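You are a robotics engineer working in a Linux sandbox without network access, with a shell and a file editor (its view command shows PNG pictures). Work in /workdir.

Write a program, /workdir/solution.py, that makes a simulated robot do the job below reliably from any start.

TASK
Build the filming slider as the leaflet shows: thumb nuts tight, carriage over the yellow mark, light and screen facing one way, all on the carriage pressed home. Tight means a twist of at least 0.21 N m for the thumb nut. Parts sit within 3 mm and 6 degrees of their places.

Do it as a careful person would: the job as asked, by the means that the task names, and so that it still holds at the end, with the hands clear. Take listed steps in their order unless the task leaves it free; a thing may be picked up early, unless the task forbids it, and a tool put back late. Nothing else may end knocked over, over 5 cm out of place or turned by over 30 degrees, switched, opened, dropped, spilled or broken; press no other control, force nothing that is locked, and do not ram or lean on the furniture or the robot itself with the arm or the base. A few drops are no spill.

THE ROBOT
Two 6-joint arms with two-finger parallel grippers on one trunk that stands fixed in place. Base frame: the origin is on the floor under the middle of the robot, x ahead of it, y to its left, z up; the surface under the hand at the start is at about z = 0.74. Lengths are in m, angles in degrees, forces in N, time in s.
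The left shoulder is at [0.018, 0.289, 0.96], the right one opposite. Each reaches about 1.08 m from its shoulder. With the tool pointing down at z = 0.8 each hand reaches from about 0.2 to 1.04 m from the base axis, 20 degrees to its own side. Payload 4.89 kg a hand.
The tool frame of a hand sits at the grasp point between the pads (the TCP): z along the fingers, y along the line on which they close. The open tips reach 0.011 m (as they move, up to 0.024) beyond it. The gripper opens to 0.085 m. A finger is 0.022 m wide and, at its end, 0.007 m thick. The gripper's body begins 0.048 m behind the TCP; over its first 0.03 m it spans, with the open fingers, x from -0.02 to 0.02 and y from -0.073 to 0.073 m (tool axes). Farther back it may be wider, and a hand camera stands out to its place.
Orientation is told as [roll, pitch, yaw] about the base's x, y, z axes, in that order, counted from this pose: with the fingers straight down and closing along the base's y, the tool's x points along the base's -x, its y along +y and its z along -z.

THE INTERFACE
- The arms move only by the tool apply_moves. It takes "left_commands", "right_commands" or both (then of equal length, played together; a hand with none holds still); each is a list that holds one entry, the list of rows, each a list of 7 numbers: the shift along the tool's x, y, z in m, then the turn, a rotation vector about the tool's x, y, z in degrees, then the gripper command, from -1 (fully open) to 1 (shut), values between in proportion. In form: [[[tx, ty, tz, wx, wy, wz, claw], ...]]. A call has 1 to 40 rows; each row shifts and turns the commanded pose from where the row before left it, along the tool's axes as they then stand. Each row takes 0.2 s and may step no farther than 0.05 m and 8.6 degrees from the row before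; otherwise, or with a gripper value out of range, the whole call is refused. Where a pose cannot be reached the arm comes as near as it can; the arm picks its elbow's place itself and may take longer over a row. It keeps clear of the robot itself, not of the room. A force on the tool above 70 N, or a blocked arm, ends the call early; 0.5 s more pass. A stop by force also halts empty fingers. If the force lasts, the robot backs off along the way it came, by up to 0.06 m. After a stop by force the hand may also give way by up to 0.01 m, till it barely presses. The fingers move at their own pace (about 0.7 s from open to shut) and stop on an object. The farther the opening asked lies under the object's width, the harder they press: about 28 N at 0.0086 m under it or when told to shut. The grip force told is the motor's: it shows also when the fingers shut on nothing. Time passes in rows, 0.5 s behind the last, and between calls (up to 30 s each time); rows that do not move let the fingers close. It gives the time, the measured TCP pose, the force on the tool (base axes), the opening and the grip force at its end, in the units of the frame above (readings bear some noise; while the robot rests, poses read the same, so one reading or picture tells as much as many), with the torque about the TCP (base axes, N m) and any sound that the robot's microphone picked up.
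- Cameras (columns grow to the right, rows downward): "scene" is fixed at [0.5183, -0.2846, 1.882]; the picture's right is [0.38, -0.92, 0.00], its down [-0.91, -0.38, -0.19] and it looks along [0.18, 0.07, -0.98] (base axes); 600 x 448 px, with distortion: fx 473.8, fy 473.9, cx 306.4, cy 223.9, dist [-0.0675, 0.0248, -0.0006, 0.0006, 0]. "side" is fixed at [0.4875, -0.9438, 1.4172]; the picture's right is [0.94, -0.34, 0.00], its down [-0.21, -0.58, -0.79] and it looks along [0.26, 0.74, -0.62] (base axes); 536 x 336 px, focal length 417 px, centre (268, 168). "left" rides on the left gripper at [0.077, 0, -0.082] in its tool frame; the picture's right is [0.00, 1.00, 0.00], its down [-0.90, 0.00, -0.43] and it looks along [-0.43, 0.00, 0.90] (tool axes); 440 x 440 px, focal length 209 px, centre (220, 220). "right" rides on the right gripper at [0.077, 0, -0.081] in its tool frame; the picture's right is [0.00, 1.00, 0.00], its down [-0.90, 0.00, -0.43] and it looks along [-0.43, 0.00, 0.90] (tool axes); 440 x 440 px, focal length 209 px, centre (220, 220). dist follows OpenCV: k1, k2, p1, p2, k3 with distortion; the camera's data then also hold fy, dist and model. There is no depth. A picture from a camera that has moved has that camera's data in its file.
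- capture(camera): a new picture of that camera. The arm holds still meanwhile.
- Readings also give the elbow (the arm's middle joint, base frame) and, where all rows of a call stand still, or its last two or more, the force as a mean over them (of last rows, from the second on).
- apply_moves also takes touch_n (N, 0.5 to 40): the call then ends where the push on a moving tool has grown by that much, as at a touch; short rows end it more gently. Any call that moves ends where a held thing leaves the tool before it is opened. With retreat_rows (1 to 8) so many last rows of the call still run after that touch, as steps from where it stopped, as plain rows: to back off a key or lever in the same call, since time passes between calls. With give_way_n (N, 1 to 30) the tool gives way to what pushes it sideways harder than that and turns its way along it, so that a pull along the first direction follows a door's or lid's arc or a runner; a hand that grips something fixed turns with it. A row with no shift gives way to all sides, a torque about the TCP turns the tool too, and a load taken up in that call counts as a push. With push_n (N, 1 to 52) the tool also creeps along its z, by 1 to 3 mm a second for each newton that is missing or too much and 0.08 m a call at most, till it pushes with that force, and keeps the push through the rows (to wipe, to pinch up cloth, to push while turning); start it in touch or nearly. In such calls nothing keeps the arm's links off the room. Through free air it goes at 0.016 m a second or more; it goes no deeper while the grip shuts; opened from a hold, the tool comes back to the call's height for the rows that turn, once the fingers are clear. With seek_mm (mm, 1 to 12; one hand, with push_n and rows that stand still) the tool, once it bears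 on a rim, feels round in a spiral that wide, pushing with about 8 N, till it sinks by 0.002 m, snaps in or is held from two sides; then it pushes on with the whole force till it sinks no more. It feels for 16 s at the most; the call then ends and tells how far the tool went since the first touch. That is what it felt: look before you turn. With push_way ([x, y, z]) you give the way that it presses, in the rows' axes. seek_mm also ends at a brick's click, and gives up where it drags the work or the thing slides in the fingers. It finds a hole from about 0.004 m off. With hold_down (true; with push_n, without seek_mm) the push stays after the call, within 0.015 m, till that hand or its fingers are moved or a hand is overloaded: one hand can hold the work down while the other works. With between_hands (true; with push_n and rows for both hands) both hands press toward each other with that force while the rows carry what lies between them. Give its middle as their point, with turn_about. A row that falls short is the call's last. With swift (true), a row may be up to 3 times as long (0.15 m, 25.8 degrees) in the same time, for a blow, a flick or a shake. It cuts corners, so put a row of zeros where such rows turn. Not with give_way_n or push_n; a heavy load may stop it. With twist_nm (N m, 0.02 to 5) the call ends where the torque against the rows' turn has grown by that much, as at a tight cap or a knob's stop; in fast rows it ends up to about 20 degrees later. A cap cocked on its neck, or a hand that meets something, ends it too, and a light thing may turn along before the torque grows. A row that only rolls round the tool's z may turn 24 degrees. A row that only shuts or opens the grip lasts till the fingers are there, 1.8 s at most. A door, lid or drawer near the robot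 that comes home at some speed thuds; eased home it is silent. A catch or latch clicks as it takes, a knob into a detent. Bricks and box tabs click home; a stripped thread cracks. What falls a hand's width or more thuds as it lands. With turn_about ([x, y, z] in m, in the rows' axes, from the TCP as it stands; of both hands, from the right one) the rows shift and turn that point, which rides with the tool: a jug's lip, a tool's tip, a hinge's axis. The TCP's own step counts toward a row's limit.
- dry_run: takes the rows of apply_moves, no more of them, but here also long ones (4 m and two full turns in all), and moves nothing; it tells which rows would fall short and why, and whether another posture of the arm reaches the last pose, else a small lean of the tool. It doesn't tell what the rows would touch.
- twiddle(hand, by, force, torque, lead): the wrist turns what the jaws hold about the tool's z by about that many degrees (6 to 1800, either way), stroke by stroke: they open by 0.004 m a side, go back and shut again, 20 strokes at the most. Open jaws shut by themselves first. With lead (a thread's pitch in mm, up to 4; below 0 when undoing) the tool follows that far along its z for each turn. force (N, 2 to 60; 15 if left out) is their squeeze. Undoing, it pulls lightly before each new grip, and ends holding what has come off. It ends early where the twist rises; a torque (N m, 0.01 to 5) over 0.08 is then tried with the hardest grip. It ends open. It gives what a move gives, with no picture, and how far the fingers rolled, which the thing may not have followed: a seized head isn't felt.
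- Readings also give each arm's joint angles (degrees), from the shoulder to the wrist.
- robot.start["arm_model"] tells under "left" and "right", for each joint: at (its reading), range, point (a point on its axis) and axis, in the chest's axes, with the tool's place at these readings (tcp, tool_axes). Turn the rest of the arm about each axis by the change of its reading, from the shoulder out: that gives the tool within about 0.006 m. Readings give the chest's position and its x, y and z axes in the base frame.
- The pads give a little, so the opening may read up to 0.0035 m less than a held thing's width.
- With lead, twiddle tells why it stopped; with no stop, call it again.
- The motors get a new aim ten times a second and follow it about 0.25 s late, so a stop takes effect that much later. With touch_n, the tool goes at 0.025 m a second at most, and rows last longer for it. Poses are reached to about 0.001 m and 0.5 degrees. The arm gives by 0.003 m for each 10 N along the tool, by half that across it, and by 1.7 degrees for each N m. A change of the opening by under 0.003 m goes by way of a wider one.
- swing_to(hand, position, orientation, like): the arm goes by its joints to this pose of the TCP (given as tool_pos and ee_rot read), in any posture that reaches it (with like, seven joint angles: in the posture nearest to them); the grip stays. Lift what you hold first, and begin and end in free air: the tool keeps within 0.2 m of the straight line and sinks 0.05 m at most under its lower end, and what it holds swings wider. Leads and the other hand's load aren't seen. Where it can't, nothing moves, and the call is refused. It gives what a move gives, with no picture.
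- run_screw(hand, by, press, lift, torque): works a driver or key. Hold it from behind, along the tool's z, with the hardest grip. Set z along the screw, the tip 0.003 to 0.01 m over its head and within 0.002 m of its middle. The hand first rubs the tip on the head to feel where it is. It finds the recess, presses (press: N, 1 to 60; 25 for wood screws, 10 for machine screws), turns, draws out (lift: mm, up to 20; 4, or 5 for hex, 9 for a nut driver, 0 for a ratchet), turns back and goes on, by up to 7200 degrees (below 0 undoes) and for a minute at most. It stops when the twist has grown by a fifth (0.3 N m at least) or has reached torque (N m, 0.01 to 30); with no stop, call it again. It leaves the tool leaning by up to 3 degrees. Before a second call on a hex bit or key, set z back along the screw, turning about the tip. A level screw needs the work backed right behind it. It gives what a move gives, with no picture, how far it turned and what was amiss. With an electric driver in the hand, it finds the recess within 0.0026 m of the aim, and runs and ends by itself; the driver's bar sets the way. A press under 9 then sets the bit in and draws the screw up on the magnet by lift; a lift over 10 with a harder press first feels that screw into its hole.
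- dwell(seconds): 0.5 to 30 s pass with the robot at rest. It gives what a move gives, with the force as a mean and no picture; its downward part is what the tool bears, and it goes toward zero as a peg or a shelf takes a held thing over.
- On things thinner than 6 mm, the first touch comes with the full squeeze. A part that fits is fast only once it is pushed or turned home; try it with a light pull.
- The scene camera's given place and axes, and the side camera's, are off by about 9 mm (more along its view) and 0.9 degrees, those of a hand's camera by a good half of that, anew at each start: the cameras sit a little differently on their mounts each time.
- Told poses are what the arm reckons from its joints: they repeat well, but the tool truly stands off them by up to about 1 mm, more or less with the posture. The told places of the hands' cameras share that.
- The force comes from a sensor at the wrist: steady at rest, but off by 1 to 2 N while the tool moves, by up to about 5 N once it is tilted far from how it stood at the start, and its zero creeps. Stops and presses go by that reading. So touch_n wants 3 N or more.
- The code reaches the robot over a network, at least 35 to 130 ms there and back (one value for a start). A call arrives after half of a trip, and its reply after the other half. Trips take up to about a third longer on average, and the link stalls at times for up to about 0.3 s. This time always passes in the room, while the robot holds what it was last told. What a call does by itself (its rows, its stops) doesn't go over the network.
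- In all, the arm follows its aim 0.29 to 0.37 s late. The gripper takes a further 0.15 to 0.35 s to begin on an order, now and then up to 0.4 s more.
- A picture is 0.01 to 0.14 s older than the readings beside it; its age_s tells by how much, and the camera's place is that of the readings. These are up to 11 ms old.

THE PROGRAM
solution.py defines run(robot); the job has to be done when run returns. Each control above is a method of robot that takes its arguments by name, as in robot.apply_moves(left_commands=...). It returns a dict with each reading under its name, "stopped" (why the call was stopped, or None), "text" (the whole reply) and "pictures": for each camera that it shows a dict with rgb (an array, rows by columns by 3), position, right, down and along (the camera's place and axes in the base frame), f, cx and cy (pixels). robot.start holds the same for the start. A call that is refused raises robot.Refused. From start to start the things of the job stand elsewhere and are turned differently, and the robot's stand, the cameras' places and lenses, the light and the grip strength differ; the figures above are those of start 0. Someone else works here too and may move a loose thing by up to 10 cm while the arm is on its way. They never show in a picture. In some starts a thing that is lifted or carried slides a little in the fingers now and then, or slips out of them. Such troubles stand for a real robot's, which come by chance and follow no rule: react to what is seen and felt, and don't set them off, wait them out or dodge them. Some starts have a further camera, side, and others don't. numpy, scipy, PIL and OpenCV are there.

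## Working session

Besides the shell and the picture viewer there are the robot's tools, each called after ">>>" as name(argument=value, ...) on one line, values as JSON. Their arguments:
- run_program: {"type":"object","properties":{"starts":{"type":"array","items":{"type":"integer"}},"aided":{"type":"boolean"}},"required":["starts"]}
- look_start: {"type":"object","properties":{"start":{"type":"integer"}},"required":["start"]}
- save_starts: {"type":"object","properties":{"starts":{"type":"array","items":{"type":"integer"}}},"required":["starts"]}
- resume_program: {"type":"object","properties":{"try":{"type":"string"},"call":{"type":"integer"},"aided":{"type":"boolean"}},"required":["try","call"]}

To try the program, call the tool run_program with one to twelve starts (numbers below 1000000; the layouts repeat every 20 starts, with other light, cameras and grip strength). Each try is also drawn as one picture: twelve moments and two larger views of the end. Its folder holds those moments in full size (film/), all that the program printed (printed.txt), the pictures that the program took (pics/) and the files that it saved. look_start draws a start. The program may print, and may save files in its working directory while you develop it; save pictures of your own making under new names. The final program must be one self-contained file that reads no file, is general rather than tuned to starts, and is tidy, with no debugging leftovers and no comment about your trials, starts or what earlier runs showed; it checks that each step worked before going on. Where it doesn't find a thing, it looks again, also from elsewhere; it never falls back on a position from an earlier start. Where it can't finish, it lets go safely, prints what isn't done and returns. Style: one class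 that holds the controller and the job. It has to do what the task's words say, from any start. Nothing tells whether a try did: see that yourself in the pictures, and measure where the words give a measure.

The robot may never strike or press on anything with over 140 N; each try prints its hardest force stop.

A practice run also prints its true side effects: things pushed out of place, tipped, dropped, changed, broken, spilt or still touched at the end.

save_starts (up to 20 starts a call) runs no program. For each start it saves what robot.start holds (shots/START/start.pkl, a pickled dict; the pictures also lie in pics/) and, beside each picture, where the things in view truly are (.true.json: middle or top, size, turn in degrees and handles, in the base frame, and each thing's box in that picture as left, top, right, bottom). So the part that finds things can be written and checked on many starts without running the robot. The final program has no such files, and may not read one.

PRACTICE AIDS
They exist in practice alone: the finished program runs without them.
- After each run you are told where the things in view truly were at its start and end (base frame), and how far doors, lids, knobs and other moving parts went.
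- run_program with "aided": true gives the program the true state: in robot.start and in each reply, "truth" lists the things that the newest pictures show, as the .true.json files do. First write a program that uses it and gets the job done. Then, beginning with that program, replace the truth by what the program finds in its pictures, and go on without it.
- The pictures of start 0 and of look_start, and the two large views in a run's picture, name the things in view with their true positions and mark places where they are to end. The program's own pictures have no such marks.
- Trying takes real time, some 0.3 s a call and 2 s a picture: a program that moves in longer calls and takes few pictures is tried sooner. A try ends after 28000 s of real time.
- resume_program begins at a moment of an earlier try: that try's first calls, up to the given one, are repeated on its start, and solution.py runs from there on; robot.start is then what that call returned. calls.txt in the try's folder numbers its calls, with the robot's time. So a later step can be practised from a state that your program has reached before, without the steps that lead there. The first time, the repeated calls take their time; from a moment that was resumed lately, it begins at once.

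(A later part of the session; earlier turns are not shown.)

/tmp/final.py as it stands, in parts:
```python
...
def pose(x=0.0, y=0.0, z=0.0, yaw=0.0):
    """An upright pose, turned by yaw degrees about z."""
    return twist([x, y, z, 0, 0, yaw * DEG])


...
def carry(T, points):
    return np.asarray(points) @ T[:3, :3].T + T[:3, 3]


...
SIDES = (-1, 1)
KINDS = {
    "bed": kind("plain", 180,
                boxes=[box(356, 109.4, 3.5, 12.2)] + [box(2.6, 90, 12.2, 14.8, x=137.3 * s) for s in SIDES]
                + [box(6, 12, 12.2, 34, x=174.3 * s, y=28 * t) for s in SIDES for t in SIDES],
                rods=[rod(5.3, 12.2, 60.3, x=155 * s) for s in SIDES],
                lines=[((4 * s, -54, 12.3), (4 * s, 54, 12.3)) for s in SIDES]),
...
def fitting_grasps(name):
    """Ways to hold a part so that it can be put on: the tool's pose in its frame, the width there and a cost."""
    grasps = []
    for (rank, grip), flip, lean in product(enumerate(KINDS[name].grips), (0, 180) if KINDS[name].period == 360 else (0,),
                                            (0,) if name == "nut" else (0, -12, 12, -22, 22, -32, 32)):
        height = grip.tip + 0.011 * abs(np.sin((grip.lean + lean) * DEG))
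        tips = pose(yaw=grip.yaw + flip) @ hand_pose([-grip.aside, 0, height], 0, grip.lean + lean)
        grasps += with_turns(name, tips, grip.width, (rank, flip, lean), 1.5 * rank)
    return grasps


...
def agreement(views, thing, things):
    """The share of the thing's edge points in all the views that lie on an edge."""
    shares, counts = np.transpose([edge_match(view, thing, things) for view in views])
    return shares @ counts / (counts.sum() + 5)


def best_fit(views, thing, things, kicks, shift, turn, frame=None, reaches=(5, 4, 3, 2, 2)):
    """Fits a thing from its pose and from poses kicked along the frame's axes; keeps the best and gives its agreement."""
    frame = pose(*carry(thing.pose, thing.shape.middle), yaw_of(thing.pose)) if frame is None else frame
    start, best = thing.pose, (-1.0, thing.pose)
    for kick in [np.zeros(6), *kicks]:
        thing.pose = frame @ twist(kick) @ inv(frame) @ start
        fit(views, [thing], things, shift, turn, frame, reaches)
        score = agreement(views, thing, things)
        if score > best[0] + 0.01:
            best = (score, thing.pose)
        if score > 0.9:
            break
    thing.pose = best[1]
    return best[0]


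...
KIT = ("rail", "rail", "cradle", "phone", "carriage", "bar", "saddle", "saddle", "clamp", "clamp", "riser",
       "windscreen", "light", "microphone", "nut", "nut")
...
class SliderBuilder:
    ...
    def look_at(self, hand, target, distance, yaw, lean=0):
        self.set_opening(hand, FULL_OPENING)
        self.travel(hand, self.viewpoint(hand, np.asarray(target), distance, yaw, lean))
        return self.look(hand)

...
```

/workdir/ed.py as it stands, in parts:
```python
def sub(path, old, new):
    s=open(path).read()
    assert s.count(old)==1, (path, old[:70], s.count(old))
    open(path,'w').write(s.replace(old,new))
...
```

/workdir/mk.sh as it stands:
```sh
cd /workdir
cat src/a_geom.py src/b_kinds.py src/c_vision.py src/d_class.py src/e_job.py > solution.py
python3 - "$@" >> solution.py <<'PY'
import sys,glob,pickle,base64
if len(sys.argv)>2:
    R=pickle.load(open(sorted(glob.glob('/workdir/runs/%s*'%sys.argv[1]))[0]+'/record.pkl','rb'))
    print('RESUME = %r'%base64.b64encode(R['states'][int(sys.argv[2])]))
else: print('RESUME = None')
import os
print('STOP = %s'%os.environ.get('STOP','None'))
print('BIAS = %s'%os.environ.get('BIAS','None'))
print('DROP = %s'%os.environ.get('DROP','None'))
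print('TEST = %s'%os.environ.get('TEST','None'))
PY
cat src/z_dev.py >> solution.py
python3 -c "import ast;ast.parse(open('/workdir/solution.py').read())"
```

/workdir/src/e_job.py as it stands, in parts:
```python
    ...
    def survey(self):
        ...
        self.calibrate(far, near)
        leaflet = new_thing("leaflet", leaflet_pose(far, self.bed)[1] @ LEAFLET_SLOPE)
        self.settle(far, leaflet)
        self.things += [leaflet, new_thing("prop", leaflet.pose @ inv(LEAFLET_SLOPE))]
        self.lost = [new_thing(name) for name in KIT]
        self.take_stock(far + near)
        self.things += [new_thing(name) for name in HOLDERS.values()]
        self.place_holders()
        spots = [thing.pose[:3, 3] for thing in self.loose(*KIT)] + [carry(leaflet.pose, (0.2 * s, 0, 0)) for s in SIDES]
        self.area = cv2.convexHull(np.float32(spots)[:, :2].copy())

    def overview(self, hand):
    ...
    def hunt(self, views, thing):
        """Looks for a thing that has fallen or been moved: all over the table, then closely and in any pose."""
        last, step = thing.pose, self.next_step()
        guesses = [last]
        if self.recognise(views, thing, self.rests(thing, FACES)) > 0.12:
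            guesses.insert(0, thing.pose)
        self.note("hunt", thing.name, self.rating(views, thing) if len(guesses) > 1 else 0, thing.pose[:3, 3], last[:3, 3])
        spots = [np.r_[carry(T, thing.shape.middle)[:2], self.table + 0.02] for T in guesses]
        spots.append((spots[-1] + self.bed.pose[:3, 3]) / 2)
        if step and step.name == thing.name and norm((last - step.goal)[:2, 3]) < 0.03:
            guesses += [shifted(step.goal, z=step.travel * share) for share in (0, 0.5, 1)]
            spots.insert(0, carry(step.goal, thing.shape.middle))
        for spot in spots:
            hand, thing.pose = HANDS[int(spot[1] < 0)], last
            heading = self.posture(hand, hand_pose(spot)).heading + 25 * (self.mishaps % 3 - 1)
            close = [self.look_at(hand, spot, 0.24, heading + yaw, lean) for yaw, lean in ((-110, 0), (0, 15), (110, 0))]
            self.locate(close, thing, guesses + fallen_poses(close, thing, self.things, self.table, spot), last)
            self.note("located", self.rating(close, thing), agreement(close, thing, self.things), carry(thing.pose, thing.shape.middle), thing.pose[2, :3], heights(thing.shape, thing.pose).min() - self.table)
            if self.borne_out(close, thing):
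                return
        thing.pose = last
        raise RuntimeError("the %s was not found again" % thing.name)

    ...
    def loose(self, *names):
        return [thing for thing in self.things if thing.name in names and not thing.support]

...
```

```bash
cd /workdir; cat > p6.py <<'EOF'
exec(open('ed.py').read())
E='src/e_job.py'
sub('src/b_kinds.py', '''    grasps = []
    for (rank, grip), flip, lean in product(enumerate(KINDS[name].grips), (0, 180) if KINDS[name].period == 360 else (0,),
                                            (0,) if name == "nut" else (0, -12, 12, -22, 22, -32, 32)):
''', '''    flips = (0, 180) if KINDS[name].period == 360 else (0,)
    leans = (0,) if name == "nut" else (0, -12, 12, -22, 22, -32, 32)
    grasps = []
    for (rank, grip), flip, lean in product(enumerate(KINDS[name].grips), flips, leans):
''')
sub('src/c_vision.py', '''"""Fits a thing from its pose and from poses kicked along the frame's axes; keeps the best and gives its agreement."""''',
 '''"""Fits a thing from its pose and from poses kicked along the frame's axes; gives the best fit's agreement."""''')
sub(E, '''        spots = [thing.pose[:3, 3] for thing in self.loose(*KIT)] + [carry(leaflet.pose, (0.2 * s, 0, 0)) for s in SIDES]
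''', '''        spots = [thing.pose[:3, 3] for thing in self.loose(*KIT)]
        spots += [carry(leaflet.pose, (0.2 * s, 0, 0)) for s in SIDES]
''')
sub(E, '''            close = [self.look_at(hand, spot, 0.24, heading + yaw, lean) for yaw, lean in ((-110, 0), (0, 15), (110, 0))]
''', '''            close = [self.look_at(hand, spot, 0.24, heading + yaw, lean)
                     for yaw, lean in ((-110, 0), (0, 15), (110, 0))]
''')
EOF
python3 p6.py; python3 mkfinal.py /tmp/final.py; sh mk.sh; tail -150 solution.py | grep -E "^(RESUME|STOP|BIAS|DROP|TEST)"; grep -E "^(RESUME|STOP|BIAS|DROP|TEST) =" solution.py
```

```text
1883 lines; long: []
used once: ['run', '__init__']
RESUME = None
STOP = None
BIAS = None
DROP = None
TEST = None
```

>>> run_program(starts=[41,43,44,45,46,48,49,51,52,55,56,57])

```text
start 41: the program ran to its end; ended at 1314 s after 514 calls; force stops 0; side effects: none; picture: runs/027_start41/film.png
truly, at the start (base frame, m): slider bed middle [0.749, -0.029, 0.77], turned -86.0 degrees; rail saddle middle [0.685, 0.394, 0.75], turned -20.0 degrees; carbon rail middle [0.577, -0.023, 0.751], turned -85.0 degrees; rail clamp middle [0.593, -0.35, 0.746], turned -138.0 degrees; rail saddle middle [0.774, 0.209, 0.75], turned -98.0 degrees; carbon rail middle [0.617, -0.02, 0.751], turned -85.0 degrees; rail clamp middle [0.887, -0.211, 0.746], turned 170.0 degrees; slider carriage middle [0.793, 0.462, 0.755], turned 5.0 degrees; phone middle [0.821, -0.328, 0.779], turned -92.0 degrees; thumb nut middle [0.917, 0.275, 0.748], turned -128.0 degrees; thumb nut middle [0.59, -0.439, 0.748], turned 66.0 degrees; riser block middle [0.56, 0.366, 0.758], turned 113.0 degrees; phone cradle middle [0.74, -0.345, 0.791],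 turned -85.0 degrees; top bar middle [0.892, 0.04, 0.751], turned 82.0 degrees; mini light panel middle [0.588, 0.255, 0.766], turned 41.0 degrees; microphone middle [0.975, 0.272, 0.768], turned -58.0 degrees
truly, at the end (base frame, m): slider bed middle [0.749, -0.029, 0.77], turned -86.0 degrees; rail saddle middle [0.739, 0.125, 0.763], turned -86.0 degrees; carbon rail middle [0.721, -0.033, 0.772], turned -86.0 degrees; rail clamp middle [0.738, 0.125, 0.781], turned -86.0 degrees; rail saddle middle [0.759, -0.184, 0.763], turned -86.0 degrees; carbon rail middle [0.777, -0.026, 0.772], turned -86.0 degrees; rail clamp middle [0.759, -0.184, 0.781], turned 94.0 degrees; slider carriage middle [0.75, -0.03, 0.786], turned -86.0 degrees; phone middle [0.75, -0.031, 0.867], turned -87.0 degrees; thumb nut middle [0.738, 0.125, 0.796], turned 125.0 degrees; thumb nut middle [0.759, -0.184, 0.796], turned -14.0 degrees; riser block middle [0.75, -0.03, 0.807], turned 94.0 degrees; phone cradle middle [0.75, -0.03, 0.864], turned 94.0 degrees; top bar middle [0.75, -0.03, 0.917], turned -86.0 degrees; mini light panel middle [0.747, 0.005, 0.943], turned -86.0 degrees; microphone middle [0.752, -0.065, 0.944], turned -84.0 degrees
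Mishap: the saddle is not where it was
The slider is built.
built 16 calls 514 cpu 138 ['snap', 'snap', 'pop', 'snap', 'snap', 'snap', 'snap', 'snap']

start 43: the program ran to its end; ended at 1463 s after 534 calls; force stops 0; side effects: none; picture: runs/027_start43/film.png
truly, at the start (base frame, m): slider bed middle [0.595, -0.016, 0.77], turned 85.0 degrees; rail saddle middle [0.809, 0.171, 0.75], turned 46.0 degrees; carbon rail middle [0.436, -0.064, 0.751], turned -90.0 degrees; rail clamp middle [0.38, -0.139, 0.746], turned -178.0 degrees; rail saddle middle [0.778, 0.287, 0.75], turned 149.0 degrees; carbon rail middle [0.476, -0.064, 0.751], turned -90.0 degrees; rail clamp middle [0.489, -0.341, 0.746], turned -78.0 degrees; slider carriage middle [0.493, 0.322, 0.755], turned 131.0 degrees; phone middle [0.698, -0.398, 0.779], turned -99.0 degrees; thumb nut middle [0.418, 0.166, 0.748], turned -54.0 degrees; thumb nut middle [0.477, -0.462, 0.748], turned -111.0 degrees; riser block middle [0.697, 0.225, 0.758], turned 171.0 degrees; phone cradle middle [0.589, -0.367, 0.791], turned -86.0 degrees; top bar middle [0.719, -0.01, 0.751], turned 100.0 degrees; mini light panel middle [0.49, 0.2, 0.766], turned -177.0 degrees; microphone middle [0.391, 0.285, 0.768], turned -109.0 degrees
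truly, at the end (base frame, m): slider bed middle [0.594, -0.016, 0.77], turned 85.0 degrees; rail saddle middle [0.608, 0.138, 0.763], turned 85.0 degrees; carbon rail middle [0.566, -0.011, 0.772], turned -95.0 degrees; rail clamp middle [0.581, -0.169, 0.781], turned 84.0 degrees; rail saddle middle [0.58, -0.17, 0.763], turned 85.0 degrees; carbon rail middle [0.622, -0.017, 0.772], turned -95.0 degrees; rail clamp middle [0.608, 0.139, 0.781], turned -97.0 degrees; slider carriage middle [0.594, -0.016, 0.786], turned 85.0 degrees; phone middle [0.594, -0.016, 0.867], turned -95.0 degrees; thumb nut middle [0.608, 0.139, 0.796], turned 178.0 degrees; thumb nut middle [0.58, -0.17, 0.796], turned 175.0 degrees; riser block middle [0.594, -0.016, 0.807], turned 85.0 degrees; phone cradle middle [0.594, -0.016, 0.864], turned 85.0 degrees; top bar middle [0.594, -0.016, 0.917], turned -95.0 degrees; mini light panel middle [0.597, 0.019, 0.943], turned -96.0 degrees; microphone middle [0.591, -0.051, 0.944], turned -145.0 degrees
Mishap: the saddle is not where it was
Mishap: the cradle does not sit in its place
The slider is built.
built 16 calls 534 cpu 220 ['snap', 'snap', 'snap', 'pop', 'snap', 'snap', 'snap', 'snap']

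start 44: the program ran to its end; ended at 1721 s after 715 calls; force stops 0; side effects: none; picture: runs/027_start44/film.png
truly, at the start (base frame, m): slider bed middle [0.64, -0.015, 0.77], turned -89.0 degrees; rail saddle middle [0.491, 0.513, 0.75], turned -100.0 degrees; carbon rail middle [0.485, 0.015, 0.751], turned -82.0 degrees; rail clamp middle [0.483, -0.194, 0.746], turned -77.0 degrees; rail saddle middle [0.49, 0.238, 0.75], turned -65.0 degrees; carbon rail middle [0.525, 0.021, 0.751], turned -82.0 degrees; rail clamp middle [0.595, -0.396, 0.746], turned 93.0 degrees; slider carriage middle [0.604, 0.297, 0.755], turned -95.0 degrees; phone middle [0.764, -0.341, 0.779], turned -67.0 degrees; thumb nut middle [0.435, 0.404, 0.748], turned -139.0 degrees; thumb nut middle [0.598, -0.278, 0.748], turned 163.0 degrees; riser block middle [0.844, 0.242, 0.758], turned 99.0 degrees; phone cradle middle [0.607, -0.512, 0.791], turned -21.0 degrees; top bar middle [0.773, 0.041, 0.751], turned -87.0 degrees; mini light panel middle [0.712, 0.307, 0.766], turned -36.0 degrees; microphone middle [0.728, 0.233, 0.768], turned 141.0 degrees
truly, at the end (base frame, m): slider bed middle [0.639, -0.015, 0.77], turned -89.0 degrees; rail saddle middle [0.638, 0.139, 0.763], turned -89.0 degrees; carbon rail middle [0.612, -0.017, 0.772], turned -89.0 degrees; rail clamp middle [0.638, 0.139, 0.781], turned -90.0 degrees; rail saddle middle [0.642, -0.169, 0.763], turned -89.0 degrees; carbon rail middle [0.668, -0.017, 0.772], turned -89.0 degrees; rail clamp middle [0.641, -0.169, 0.781], turned 91.0 degrees; slider carriage middle [0.641, -0.014, 0.786], turned 91.0 degrees; phone middle [0.64, -0.015, 0.867], turned -89.0 degrees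; thumb nut middle [0.638, 0.14, 0.796], turned 102.0 degrees; thumb nut middle [0.641, -0.17, 0.796], turned 72.0 degrees; riser block middle [0.641, -0.014, 0.807], turned 92.0 degrees; phone cradle middle [0.641, -0.014, 0.864], turned 91.0 degrees; top bar middle [0.641, -0.014, 0.917], turned -89.0 degrees; mini light panel middle [0.64, 0.021, 0.943], turned -89.0 degrees; microphone middle [0.642, -0.049, 0.944], turned 112.0 degrees
Mishap: the saddle slipped out of the fingers
Mishap: the clamp slipped out of the fingers
The slider is built.
built 16 calls 715 cpu 237 ['snap', 'snap', 'snap', 'snap', 'pop', 'snap', 'snap', 'pop', 'snap', 'snap']

start 45: the program ran to its end; ended at 2505 s after 921 calls; force stops 0; side effects: none; picture: runs/027_start45/film.png
truly, at the start (base frame, m): slider bed middle [0.662, -0.173, 0.77], turned -93.0 degrees; rail saddle middle [0.52, 0.366, 0.75], turned 69.0 degrees; carbon rail middle [0.518, -0.15, 0.751], turned -93.0 degrees; rail clamp middle [0.512, -0.38, 0.746], turned -105.0 degrees; rail saddle middle [0.526, 0.088, 0.75], turned -14.0 degrees; carbon rail middle [0.558, -0.152, 0.751], turned -93.0 degrees; rail clamp middle [0.836, -0.396, 0.746], turned -142.0 degrees; slider carriage middle [0.648, 0.143, 0.755], turned -14.0 degrees; phone middle [0.735, -0.469, 0.779], turned -92.0 degrees; thumb nut middle [0.764, 0.11, 0.748], turned 139.0 degrees; thumb nut middle [0.633, -0.613, 0.748], turned -118.0 degrees; riser block middle [0.49, 0.178, 0.758], turned -14.0 degrees; phone cradle middle [0.572, -0.541, 0.791], turned -94.0 degrees; top bar middle [0.77, -0.204, 0.751], turned -93.0 degrees; mini light panel middle [0.767, 0.017, 0.766], turned -127.0 degrees; microphone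 middle [0.673, 0.346, 0.768], turned -30.0 degrees
truly, at the end (base frame, m): slider bed middle [0.662, -0.173, 0.77], turned -93.0 degrees; rail saddle middle [0.67, -0.019, 0.763], turned 87.0 degrees; carbon rail middle [0.635, -0.171, 0.772], turned -93.0 degrees; rail clamp middle [0.67, -0.019, 0.782], turned -93.0 degrees; rail saddle middle [0.656, -0.328, 0.763], turned -92.0 degrees; carbon rail middle [0.691, -0.177, 0.772], turned -93.0 degrees; rail clamp middle [0.656, -0.328, 0.782], turned -92.0 degrees; slider carriage middle [0.648, 0.143, 0.755], turned -14.0 degrees; phone middle [0.735, -0.469, 0.779], turned -92.0 degrees; thumb nut middle [0.795, 0.158, 0.748], turned 136.0 degrees; thumb nut middle [0.633, -0.613, 0.748], turned -118.0 degrees; riser block middle [0.49, 0.178, 0.758], turned -14.0 degrees; phone cradle middle [0.572, -0.541, 0.791], turned -94.0 degrees; top bar middle [0.77, -0.204, 0.751], turned -93.0 degrees; mini light panel middle [0.767, 0.017, 0.766], turned -127.0 degrees; microphone middle [0.673, 0.346, 0.768], turned -30.0 degrees
Mishap: the nut is not where it was
Mishap: the windscreen cannot be set upright
Mishap: the windscreen cannot be set upright
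Mishap: the windscreen cannot be set upright
Mishap: the windscreen cannot be set upright
Mishap: the windscreen cannot be set upright
Not done: gave up after 6 attempts; still to put on: nut, nut, carriage, riser, cradle, phone, bar, light, microphone, windscreen
built 6 calls 921 cpu 874 []

start 46: the program ran to its end; ended at 1244 s after 485 calls; force stops 0; side effects: none; picture: runs/027_start46/film.png
truly, at the start (base frame, m): slider bed middle [0.62, -0.058, 0.77], turned -91.0 degrees; rail saddle middle [0.522, 0.172, 0.75], turned 84.0 degrees; carbon rail middle [0.469, -0.071, 0.751], turned -95.0 degrees; rail clamp middle [0.496, -0.303, 0.746], turned 124.0 degrees; rail saddle middle [0.558, 0.267, 0.75], turned -5.0 degrees; carbon rail middle [0.509, -0.075, 0.751], turned -95.0 degrees; rail clamp middle [0.52, -0.414, 0.746], turned 157.0 degrees; slider carriage middle [0.701, 0.234, 0.755], turned -174.0 degrees; phone middle [0.763, -0.308, 0.779], turned -68.0 degrees; thumb nut middle [0.689, 0.332, 0.748], turned -147.0 degrees; thumb nut middle [0.541, -0.542, 0.748], turned 154.0 degrees; riser block middle [0.488, 0.325, 0.758], turned -117.0 degrees; phone cradle middle [0.668, -0.412, 0.791], turned -101.0 degrees; top bar middle [0.762, -0.056, 0.751], turned -115.0 degrees; mini light panel middle [0.765, 0.135, 0.766], turned -10.0 degrees; microphone middle [0.584, 0.388, 0.768], turned -7.0 degrees
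truly, at the end (base frame, m): slider bed middle [0.62, -0.058, 0.77], turned -91.0 degrees; rail saddle middle [0.617, -0.212, 0.763], turned 89.0 degrees; carbon rail middle [0.593, -0.055, 0.772], turned -91.0 degrees; rail clamp middle [0.624, 0.097, 0.781], turned 88.0 degrees; rail saddle middle [0.624, 0.097, 0.763], turned -91.0 degrees; carbon rail middle [0.649, -0.058, 0.772], turned -91.0 degrees; rail clamp middle [0.616, -0.212, 0.781], turned 88.0 degrees; slider carriage middle [0.621, -0.057, 0.786], turned 89.0 degrees; phone middle [0.621, -0.057, 0.867], turned -91.0 degrees; thumb nut middle [0.624, 0.097, 0.796], turned -64.0 degrees; thumb nut middle [0.616, -0.213, 0.796], turned 77.0 degrees; riser block middle [0.621, -0.057, 0.807], turned 89.0 degrees; phone cradle middle [0.621, -0.057, 0.864], turned -91.0 degrees; top bar middle [0.621, -0.057, 0.917], turned -92.0 degrees; mini light panel middle [0.622, -0.022, 0.943], turned -91.0 degrees; microphone middle [0.62, -0.092, 0.944], turned -65.0 degrees
The slider is built.
built 16 calls 485 cpu 142 ['snap', 'snap', 'pop', 'snap', 'snap', 'snap', 'snap', 'snap']

start 48: the program ran to its end; ended at 1454 s after 603 calls; force stops 0; side effects: none; picture: runs/027_start48/film.png
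truly, at the start (base frame, m): slider bed middle [0.621, -0.041, 0.77], turned -91.0 degrees; rail saddle middle [0.512, 0.241, 0.75], turned -80.0 degrees; carbon rail middle [0.453, -0.03, 0.751], turned -94.0 degrees; rail clamp middle [0.658, -0.372, 0.746], turned 21.0 degrees; rail saddle middle [0.5, 0.381, 0.75], turned 176.0 degrees; carbon rail middle [0.493, -0.032, 0.751], turned -94.0 degrees; rail clamp middle [0.479, -0.332, 0.746], turned -60.0 degrees; slider carriage middle [0.598, 0.434, 0.755], turned 78.0 degrees; phone middle [0.755, -0.342, 0.779], turned -113.0 degrees; thumb nut middle [0.444, 0.322, 0.748], turned -38.0 degrees; thumb nut middle [0.5, -0.458, 0.748], turned 145.0 degrees; riser block middle [0.789, 0.44, 0.758], turned 64.0 degrees; phone cradle middle [0.579, -0.346, 0.791], turned -86.0 degrees; top bar middle [0.727, -0.142, 0.751], turned -99.0 degrees; mini light panel middle [0.756, 0.027, 0.766], turned 82.0 degrees; microphone middle [0.689, 0.204, 0.768], turned 177.0 degrees
truly, at the end (base frame, m): slider bed middle [0.62, -0.041, 0.77], turned -91.0 degrees; rail saddle middle [0.617, -0.195, 0.763], turned -91.0 degrees; carbon rail middle [0.592, -0.039, 0.772], turned -91.0 degrees; rail clamp middle [0.617, -0.195, 0.781], turned 89.0 degrees; rail saddle middle [0.624, 0.114, 0.763], turned 89.0 degrees; carbon rail middle [0.648, -0.04, 0.772], turned -91.0 degrees; rail clamp middle [0.623, 0.114, 0.781], turned -91.0 degrees; slider carriage middle [0.62, -0.041, 0.786], turned -92.0 degrees; phone middle [0.62, -0.041, 0.867], turned -92.0 degrees; thumb nut middle [0.623, 0.114, 0.796], turned -148.0 degrees; thumb nut middle [0.617, -0.195, 0.796], turned -81.0 degrees; riser block middle [0.62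, -0.041, 0.807], turned -92.0 degrees; phone cradle middle [0.62, -0.041, 0.864], turned 88.0 degrees; top bar middle [0.62, -0.041, 0.917], turned -92.0 degrees; mini light panel middle [0.621, -0.006, 0.943], turned -91.0 degrees; microphone middle [0.619, -0.076, 0.944], turned 145.0 degrees
Mishap: the rail slipped out of the fingers
The slider is built.
built 16 calls 603 cpu 183 ['snap', 'snap', 'pop', 'snap', 'snap', 'snap', 'snap', 'snap']

start 49: the program ran to its end; ended at 774 s after 270 calls; force stops 0; side effects: none; picture: runs/027_start49/film.png
truly, at the start (base frame, m): slider bed middle [0.717, -0.052, 0.77], turned -90.0 degrees; rail saddle middle [0.547, 0.243, 0.75], turned 119.0 degrees; carbon rail middle [0.566, -0.021, 0.751], turned -91.0 degrees; rail clamp middle [0.542, -0.271, 0.746], turned 173.0 degrees; rail saddle middle [0.656, 0.215, 0.75], turned 171.0 degrees; carbon rail middle [0.606, -0.022, 0.751], turned -91.0 degrees; rail clamp middle [0.518, -0.382, 0.746], turned 25.0 degrees; slider carriage middle [0.643, 0.474, 0.755], turned -126.0 degrees; phone middle [0.789, -0.345, 0.779], turned -89.0 degrees; thumb nut middle [0.526, 0.35, 0.748], turned -8.0 degrees; thumb nut middle [0.592, -0.406, 0.748], turned 121.0 degrees; riser block middle [0.588, 0.342, 0.758], turned 161.0 degrees; phone cradle middle [0.689, -0.366, 0.791], turned -78.0 degrees; top bar middle [0.804, -0.119, 0.751], turned -89.0 degrees; mini light panel middle [0.843, 0.095, 0.766], turned 168.0 degrees; microphone middle [0.763, 0.272, 0.768], turned -55.0 degrees
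truly, at the end (base frame, m): slider bed middle [0.717, -0.052, 0.77], turned -90.0 degrees; rail saddle middle [0.718, -0.206, 0.763], turned 90.0 degrees; carbon rail middle [0.745, -0.05, 0.772], turned -90.0 degrees; rail clamp middle [0.542, -0.271, 0.746], turned 173.0 degrees; rail saddle middle [0.716, 0.103, 0.763], turned 90.0 degrees; carbon rail middle [0.654, -0.031, 0.747], turned -90.0 degrees; rail clamp middle [0.518, -0.382, 0.746], turned 25.0 degrees; slider carriage middle [0.643, 0.474, 0.755], turned -126.0 degrees; phone middle [0.789, -0.345, 0.779], turned -89.0 degrees; thumb nut middle [0.526, 0.35, 0.748], turned -8.0 degrees; thumb nut middle [0.592, -0.406, 0.748], turned 121.0 degrees; riser block middle [0.588, 0.342, 0.758], turned 161.0 degrees; phone cradle middle [0.689, -0.366, 0.791], turned -78.0 degrees; top bar middle [0.804, -0.119, 0.751], turned -89.0 degrees; mini light panel middle [0.843, 0.095, 0.766], turned 168.0 degrees; microphone middle [0.763, 0.272, 0.768], turned -55.0 degrees
Mishap: the rail slipped out of the fingers
Mishap: no hand can take the rail to its place
Mishap: no hand can take the rail to its place
Mishap: no hand can take the rail to its place
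Mishap: no hand can take the rail to its place
Mishap: no hand can take the rail to its place
Mishap: no hand can take the rail to its place
Not done: gave up after 6 attempts; still to put on: rail, clamp, clamp, nut, nut, carriage, riser, cradle, phone, bar, light, microphone, windscreen
built 3 calls 270 cpu 301 []

start 51: the program ran to its end; ended at 1497 s after 604 calls; force stops 0; side effects: none; picture: runs/027_start51/film.png
truly, at the start (base frame, m): slider bed middle [0.813, -0.039, 0.77], turned -91.0 degrees; rail saddle middle [0.624, 0.133, 0.75], turned -81.0 degrees; carbon rail middle [0.657, -0.091, 0.751], turned -81.0 degrees; rail clamp middle [0.689, -0.295, 0.746], turned -96.0 degrees; rail saddle middle [0.714, 0.175, 0.75], turned -173.0 degrees; carbon rail middle [0.697, -0.084, 0.751], turned -81.0 degrees; rail clamp middle [0.67, -0.357, 0.746], turned -94.0 degrees; slider carriage middle [0.734, 0.399, 0.755], turned -154.0 degrees; phone middle [0.818, -0.326, 0.779], turned -130.0 degrees; thumb nut middle [0.613, 0.289, 0.748], turned 100.0 degrees; thumb nut middle [0.609, -0.434, 0.748], turned -63.0 degrees; riser block middle [0.833, 0.205, 0.758], turned -160.0 degrees; phone cradle middle [0.909, -0.502, 0.791], turned -141.0 degrees; top bar middle [0.939, -0.018, 0.751], turned -82.0 degrees; mini light panel middle [1.009, 0.327, 0.766], turned 139.0 degrees; microphone middle [0.917, 0.29, 0.768], turned -99.0 degrees
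truly, at the end (base frame, m): slider bed middle [0.813, -0.039, 0.77], turned -91.0 degrees; rail saddle middle [0.811, -0.193, 0.763], turned -91.0 degrees; carbon rail middle [0.786, -0.038, 0.772], turned -91.0 degrees; rail clamp middle [0.816, 0.115, 0.781], turned -91.0 degrees; rail saddle middle [0.817, 0.116, 0.763], turned -91.0 degrees; carbon rail middle [0.842, -0.039, 0.772], turned -91.0 degrees; rail clamp middle [0.811, -0.193, 0.781], turned -91.0 degrees; slider carriage middle [0.814, -0.04, 0.786], turned 89.0 degrees; phone middle [0.814, -0.039, 0.867], turned -92.0 degrees; thumb nut middle [0.816, 0.116, 0.796], turned -11.0 degrees; thumb nut middle [0.81, -0.194, 0.796], turned -139.0 degrees; riser block middle [0.814, -0.04, 0.807], turned 89.0 degrees; phone cradle middle [0.814, -0.04, 0.864], turned -92.0 degrees; top bar middle [0.814, -0.04, 0.917], turned -91.0 degrees; mini light panel middle [0.815, -0.005, 0.943], turned -92.0 degrees; microphone middle [0.813, -0.075, 0.944], turned -131.0 degrees
Mishap: the clamp slipped out of the fingers
Mishap: the carriage is not where it was
The slider is built.
built 16 calls 604 cpu 183 ['snap', 'snap', 'snap', 'pop', 'snap', 'snap', 'snap', 'snap']

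start 52: the program ran to its end; ended at 1239 s after 521 calls; force stops 0; side effects: none; picture: runs/027_start52/film.png
truly, at the start (base frame, m): slider bed middle [0.678, -0.009, 0.77], turned -89.0 degrees; rail saddle middle [0.702, 0.479, 0.75], turned 54.0 degrees; carbon rail middle [0.498, 0.003, 0.751], turned -87.0 degrees; rail clamp middle [0.686, -0.266, 0.746], turned 168.0 degrees; rail saddle middle [0.884, 0.389, 0.75], turned 161.0 degrees; carbon rail middle [0.538, 0.005, 0.751], turned -87.0 degrees; rail clamp middle [0.596, -0.302, 0.746], turned -117.0 degrees; slider carriage middle [0.683, 0.252, 0.755], turned 153.0 degrees; phone middle [0.819, -0.274, 0.779], turned -120.0 degrees; thumb nut middle [0.506, 0.374, 0.748], turned 175.0 degrees; thumb nut middle [0.567, -0.435, 0.748], turned 92.0 degrees; riser block middle [0.59, 0.443, 0.758], turned 65.0 degrees; phone cradle middle [0.761, -0.49, 0.791], turned -87.0 degrees; top bar middle [0.817, -0.006, 0.751], turned -98.0 degrees; mini light panel middle [0.795, 0.226, 0.766], turned -23.0 degrees; microphone middle [0.809, 0.168, 0.768], turned -85.0 degrees
truly, at the end (base frame, m): slider bed middle [0.677, -0.009, 0.77], turned -89.0 degrees; rail saddle middle [0.675, 0.146, 0.763], turned 90.0 degrees; carbon rail middle [0.648, -0.011, 0.772], turned -90.0 degrees; rail clamp middle [0.678, -0.163, 0.781], turned 91.0 degrees; rail saddle middle [0.678, -0.163, 0.763], turned 91.0 degrees; carbon rail middle [0.705, -0.011, 0.772], turned -89.0 degrees; rail clamp middle [0.674, 0.146, 0.781], turned -90.0 degrees; slider carriage middle [0.676, -0.009, 0.786], turned 91.0 degrees; phone middle [0.676, -0.009, 0.867], turned -88.0 degrees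; thumb nut middle [0.675, 0.146, 0.796], turned -10.0 degrees; thumb nut middle [0.679, -0.164, 0.796], turned 16.0 degrees; riser block middle [0.676, -0.009, 0.807], turned -88.0 degrees; phone cradle middle [0.676, -0.009, 0.864], turned 91.0 degrees; top bar middle [0.676, -0.009, 0.917], turned -89.0 degrees; mini light panel middle [0.675, 0.026, 0.943], turned -89.0 degrees; microphone middle [0.677, -0.044, 0.944], turned -113.0 degrees
The slider is built.
built 16 calls 521 cpu 122 ['snap', 'snap', 'pop', 'snap', 'snap', 'snap', 'snap', 'snap']

start 55: the program ran to its end; ended at 1315 s after 520 calls; force stops 0; side effects: none; picture: runs/027_start55/film.png
truly, at the start (base frame, m): slider bed middle [0.736, -0.113, 0.77], turned -90.0 degrees; rail saddle middle [0.649, 0.386, 0.75], turned 80.0 degrees; carbon rail middle [0.581, -0.085, 0.751], turned -87.0 degrees; rail clamp middle [0.581, -0.353, 0.746], turned -73.0 degrees; rail saddle middle [0.661, 0.244, 0.75], turned 128.0 degrees; carbon rail middle [0.621, -0.083, 0.751], turned -87.0 degrees; rail clamp middle [0.607, -0.494, 0.746], turned 177.0 degrees; slider carriage middle [0.741, 0.137, 0.755], turned -94.0 degrees; phone middle [0.86, -0.397, 0.779], turned -122.0 degrees; thumb nut middle [0.86, 0.372, 0.748], turned -140.0 degrees; thumb nut middle [0.552, -0.523, 0.748], turned 137.0 degrees; riser block middle [0.92, 0.288, 0.758], turned -156.0 degrees; phone cradle middle [0.715, -0.476, 0.791], turned -128.0 degrees; top bar middle [0.871, -0.046, 0.751], turned -102.0 degrees; mini light panel middle [0.859, 0.134, 0.766], turned -153.0 degrees; microphone middle [0.953, 0.086, 0.768], turned -153.0 degrees
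truly, at the end (base frame, m): slider bed middle [0.735, -0.113, 0.77], turned -90.0 degrees; rail saddle middle [0.735, 0.042, 0.763], turned 90.0 degrees; carbon rail middle [0.708, -0.112, 0.772], turned -90.0 degrees; rail clamp middle [0.735, 0.042, 0.781], turned -90.0 degrees; rail saddle middle [0.736, -0.267, 0.763], turned 90.0 degrees; carbon rail middle [0.764, -0.112, 0.772], turned -90.0 degrees; rail clamp middle [0.736, -0.267, 0.781], turned -91.0 degrees; slider carriage middle [0.736, -0.113, 0.786], turned -90.0 degrees; phone middle [0.736, -0.113, 0.867], turned -91.0 degrees; thumb nut middle [0.735, 0.042, 0.796], turned 108.0 degrees; thumb nut middle [0.735, -0.268, 0.796], turned 41.0 degrees; riser block middle [0.736, -0.113, 0.807], turned 89.0 degrees; phone cradle middle [0.736, -0.113, 0.864], turned -90.0 degrees; top bar middle [0.736, -0.113, 0.917], turned -90.0 degrees; mini light panel middle [0.736, -0.078, 0.943], turned -90.0 degrees; microphone middle [0.736, -0.148, 0.944], turned -163.0 degrees
Mishap: the saddle is not where it was
The slider is built.
built 16 calls 520 cpu 145 ['snap', 'snap', 'pop', 'snap', 'snap', 'snap', 'snap', 'snap']

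start 56: the program ran to its end; ended at 982 s after 467 calls; force stops 0; side effects: none; picture: runs/027_start56/film.png
truly, at the start (base frame, m): slider bed middle [0.585, -0.049, 0.77], turned -92.0 degrees; rail saddle middle [0.494, 0.217, 0.75], turned -85.0 degrees; carbon rail middle [0.443, -0.106, 0.751], turned -93.0 degrees; rail clamp middle [0.451, -0.372, 0.746], turned -131.0 degrees; rail saddle middle [0.47, 0.405, 0.75], turned 162.0 degrees; carbon rail middle [0.483, -0.109, 0.751], turned -93.0 degrees; rail clamp middle [0.432, -0.538, 0.746], turned 132.0 degrees; slider carriage middle [0.618, 0.216, 0.755], turned -107.0 degrees; phone middle [0.716, -0.352, 0.779], turned -76.0 degrees; thumb nut middle [0.396, 0.239, 0.748], turned -102.0 degrees; thumb nut middle [0.383, -0.243, 0.748], turned -149.0 degrees; riser block middle [0.712, 0.002, 0.758], turned 27.0 degrees; phone cradle middle [0.607, -0.428, 0.791], turned 96.0 degrees; top bar middle [0.698, -0.167, 0.751], turned 82.0 degrees; mini light panel middle [0.868, 0.187, 0.766], turned 136.0 degrees; microphone middle [0.61, 0.343, 0.768], turned -158.0 degrees
truly, at the end (base frame, m): slider bed middle [0.585, -0.049, 0.77], turned -92.0 degrees; rail saddle middle [0.58, -0.203, 0.763], turned -92.0 degrees; carbon rail middle [0.558, -0.047, 0.772], turned -92.0 degrees; rail clamp middle [0.59, 0.106, 0.782], turned -92.0 degrees; rail saddle middle [0.59, 0.106, 0.763], turned 88.0 degrees; carbon rail middle [0.614, -0.052, 0.772], turned -92.0 degrees; rail clamp middle [0.58, -0.203, 0.782], turned 88.0 degrees; slider carriage middle [0.618, 0.216, 0.755], turned -107.0 degrees; phone middle [0.716, -0.352, 0.779], turned -76.0 degrees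; thumb nut middle [0.412, 0.211, 0.748], turned -8.0 degrees; thumb nut middle [0.383, -0.243, 0.748], turned -149.0 degrees; riser block middle [0.712, 0.002, 0.758], turned 27.0 degrees; phone cradle middle [0.607, -0.428, 0.791], turned 96.0 degrees; top bar middle [0.698, -0.167, 0.751], turned 82.0 degrees; mini light panel middle [0.868, 0.187, 0.766], turned 136.0 degrees; microphone middle [0.61, 0.343, 0.768], turned -158.0 degrees
Mishap: the clamp is not where it was
Mishap: the nut slipped out of the fingers
Mishap: the right arm did not get there: it fell short
Mishap: the right arm did not get there: it fell short
Mishap: the right arm did not get there: it fell short
Mishap: the right arm did not get there: it fell short
Mishap: the right arm did not get there: it fell short
Not done: gave up after 6 attempts; still to put on: nut, nut, carriage, riser, cradle, phone, bar, light, microphone, windscreen
built 6 calls 467 cpu 183 []

start 57: the program ran to its end; ended at 1300 s after 527 calls; force stops 0; side effects: none; picture: runs/027_start57/film.png
truly, at the start (base frame, m): slider bed middle [0.733, -0.087, 0.77], turned -91.0 degrees; rail saddle middle [0.829, 0.223, 0.75], turned 167.0 degrees; carbon rail middle [0.586, -0.094, 0.751], turned -89.0 degrees; rail clamp middle [0.595, -0.338, 0.746], turned -105.0 degrees; rail saddle middle [0.721, 0.326, 0.75], turned -155.0 degrees; carbon rail middle [0.626, -0.093, 0.751], turned -89.0 degrees; rail clamp middle [0.596, -0.594, 0.746], turned -151.0 degrees; slider carriage middle [0.696, 0.164, 0.755], turned -88.0 degrees; phone middle [0.889, -0.405, 0.779], turned -115.0 degrees; thumb nut middle [0.942, 0.271, 0.748], turned 100.0 degrees; thumb nut middle [0.628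, -0.447, 0.748], turned -97.0 degrees; riser block middle [0.572, 0.17, 0.758], turned 168.0 degrees; phone cradle middle [0.744, -0.431, 0.791], turned -72.0 degrees; top bar middle [0.854, -0.182, 0.751], turned 83.0 degrees; mini light panel middle [0.83, 0.093, 0.766], turned -81.0 degrees; microphone middle [0.563, 0.354, 0.768], turned 37.0 degrees
truly, at the end (base frame, m): slider bed middle [0.732, -0.087, 0.77], turned -91.0 degrees; rail saddle middle [0.736, 0.067, 0.763], turned 89.0 degrees; carbon rail middle [0.705, -0.086, 0.772], turned -91.0 degrees; rail clamp middle [0.736, 0.067, 0.781], turned -91.0 degrees; rail saddle middle [0.73, -0.242, 0.763], turned -91.0 degrees; carbon rail middle [0.761, -0.087, 0.772], turned -91.0 degrees; rail clamp middle [0.729, -0.242, 0.781], turned -91.0 degrees; slider carriage middle [0.733, -0.087, 0.786], turned -92.0 degrees; phone middle [0.734, -0.087, 0.867], turned -91.0 degrees; thumb nut middle [0.729, -0.242, 0.796], turned -78.0 degrees; thumb nut middle [0.735, 0.068, 0.796], turned -150.0 degrees; riser block middle [0.733, -0.087, 0.807], turned 88.0 degrees; phone cradle middle [0.733, -0.087, 0.864], turned 89.0 degrees; top bar middle [0.733, -0.087, 0.917], turned -91.0 degrees; mini light panel middle [0.734, -0.052, 0.943], turned -91.0 degrees; microphone middle [0.732, -0.122, 0.944], turned 6.0 degrees
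The slider is built.
built 16 calls 527 cpu 149 ['snap', 'snap', 'pop', 'snap', 'snap', 'snap', 'snap', 'snap']
```

```bash
cd /workdir; grep -vE "^   |^hold|^held|^bed|^gauge|^near|^hover|^found|^match|^grasped|^sight|^facing|^down|^pressed" runs/027_start45/log.txt | cut -c1-220 | sed -n '/MISHAP the nut/,$p' | head -70
```

```text
MISHAP the nut is not where it was 
CHECKPOINT 209
review bed 0.8246
review cradle 0.4898
review phone 0.5691
review carriage 0.7719
review bar 0.5032
review riser 0.577
review windscreen 0.2569
review light 0.4824
review microphone 0.5174
review nut 0
review nut 0.7005
hunt windscreen 0.3723 (0.4568 0.08843 0.7842) (0.4563 0.08865 0.7402)
located 0.5982 0.7711 (0.4565 0.08876 0.7575) (0.0008132 -0.002207 -1) -0.004668
hunt nut 0.644 (0.7955 0.1587 0.7402) (0.7668 0.1111 0.7402)
located 0.695 0.9212 (0.7952 0.1578 0.7485) (-1.148e-16 6.383e-16 1) 1.037e-13
RELAY windscreen left (-37.25 37.62 0.06691) (180 -52.5 7.017e-15) (0 0 217.5 9) 2.517 (0.4641 0.07702) (-1 0 6.123e-17)
put down [1.54 0.12 0.29 | 0.02 -0.19 0.03]
hunt windscreen 0 (0.4644 0.07715 0.7567) (0.4644 0.07715 0.7567)
located 0.5729 0.7351 (0.482 0.07772 0.7567) (-1 -1.275e-17 -2.344e-15) -5.995e-15
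RELAY windscreen left (-0.1202 37.5 8.081e-15) (40 -52.5 0) (0 0 307.5 9) 2.357 (0.4861 0.07702) (0 0 1)
put down [0.44 -0.17 -2.71 | -0.22 -0.05 0.16]
hunt windscreen 0 (0.4866 0.07685 0.7402) (0.4866 0.07685 0.7402)
located 0.6128 0.7918 (0.4868 0.07725 0.7575) (0.004077 0.001731 -1) -0.004683
RELAY windscreen left (-44.58 37.56 0.2472) (180 -52.5 7.017e-15) (0 0 217.5 9) 2.517 (0.4641 0.07702) (-1 0 6.123e-17)
put down [1.79 -0.16 0.36 | 0.47 -0.15 0.49]
hunt windscreen 0 (0.4645 0.07686 0.7567) (0.4645 0.07686 0.7567)
located 0.5789 0.7495 (0.4817 0.0767 0.7567) (1 -7.302e-18 -1.755e-15) 1.965e-14
RELAY windscreen left (-1.347 37.5 7.001e-15) (40 -52.5 0) (0 0 307.5 9) 2.357 (0.4861 0.07702) (0 0 1)
SLID 0.03061
put down [0.21 0.44 -2.87 | 0.07 0.06 -0.05]
hunt windscreen 0 (0.4863 0.07746 0.7402) (0.4863 0.07746 0.7402)
located 0.6243 0.8028 (0.4867 0.07729 0.7577) (0.0007816 0.004249 -1) -0.004571
RELAY windscreen left (-41.97 37.73 0.08637) (180 -52.5 7.017e-15) (0 0 217.5 9) 2.517 (0.4641 0.07702) (-1 0 6.123e-17)
put down [2.06 -0.66 -0.11 | 0.34 0.23 -0.25]
hunt windscreen 0 (0.464 0.07636 0.7567) (0.464 0.07636 0.7567)
located 0.5774 0.7468 (0.482 0.07651 0.7567) (1 8.622e-18 8.457e-16) -4.574e-14
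MISHAP the windscreen cannot be set upright 
CHECKPOINT 359
review bed 0.8341
review cradle 0.4934
review phone 0.5803
review carriage 0.77
review bar 0.5025
review riser 0.5805
review light 0.4827
review microphone 0.5163
review nut 0.7052
review nut 0.6632
review windscreen 0.4827
RELAY windscreen left (-0.5011 37.5 5.104e-15) (40 -52.5 0) (0 0 307.5 9) 2.357 (0.4861 0.07702) (0 0 1)
put down [0.19 0.17 -1.40 | -0.05 -0.03 -0.04]
hunt windscreen 0 (0.4863 0.07719 0.7402) (0.4863 0.07719 0.7402)
located 0.6412 0.8313 (0.4874 0.07712 0.7577) (0.006323 0.007269 -1) -0.00457
RELAY windscreen left (-54.48 37.49 0.5519) (180 -52.5 7.017e-15) (0 0 217.5 9) 2.517 (0.4641 0.07702) (-1 0 6.123e-17)
put down [1.66 -0.67 0.33 | -0.07 0.08 -0.00]
hunt windscreen 0 (0.4645 0.07635 0.7567) (0.4645 0.07635 0.7567)
located 0.6203 0.7907 (0.4817 0.0773 0.7567) (-1 -2.145e-19 2.361e-15) 1.551e-13
RELAY windscreen left (0.3703 37.5 6.389e-15) (40 -52.5 0) (0 0 307.5 9) 2.357 (0.4861 0.07702) (0 0 1)
put down [-0.37 0.22 -2.14 | -0.01 -0.14 0.04]
hunt windscreen 0 (0.4858 0.07725 0.7402) (0.4858 0.07725 0.7402)
located 0.6486 0.8391 (0.4863 0.07782 0.7576) (0.00107 0.003544 -1) -0.004586
RELAY windscreen left (-46.47 37.44 0.203) (180 -52.5 7.017e-15) (0 0 217.5 9) 2.517 (0.4641 0.07702) (-1 0 6.123e-17)
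put down [1.19 -0.20 0.15 | -0.30 0.14 0.24]
hunt windscreen 0 (0.4643 0.07682 0.7567) (0.4643 0.07682 0.7567)
located 0.6035 0.7737 (0.4823 0.07813 0.7567) (-1 2.986e-18 3.394e-15) 1.126e-13
RELAY windscreen left (0.05774 37.5 6.797e-15) (40 -52.5 0) (0 0 307.5 9) 2.357 (0.4861 0.07702) (0 0 1)
put down [-0.07 -0.09 -3.17 | -0.03 -0.01 0.30]
hunt windscreen 0 (0.4861 0.07693 0.7402) (0.4861 0.07693 0.7402)
```

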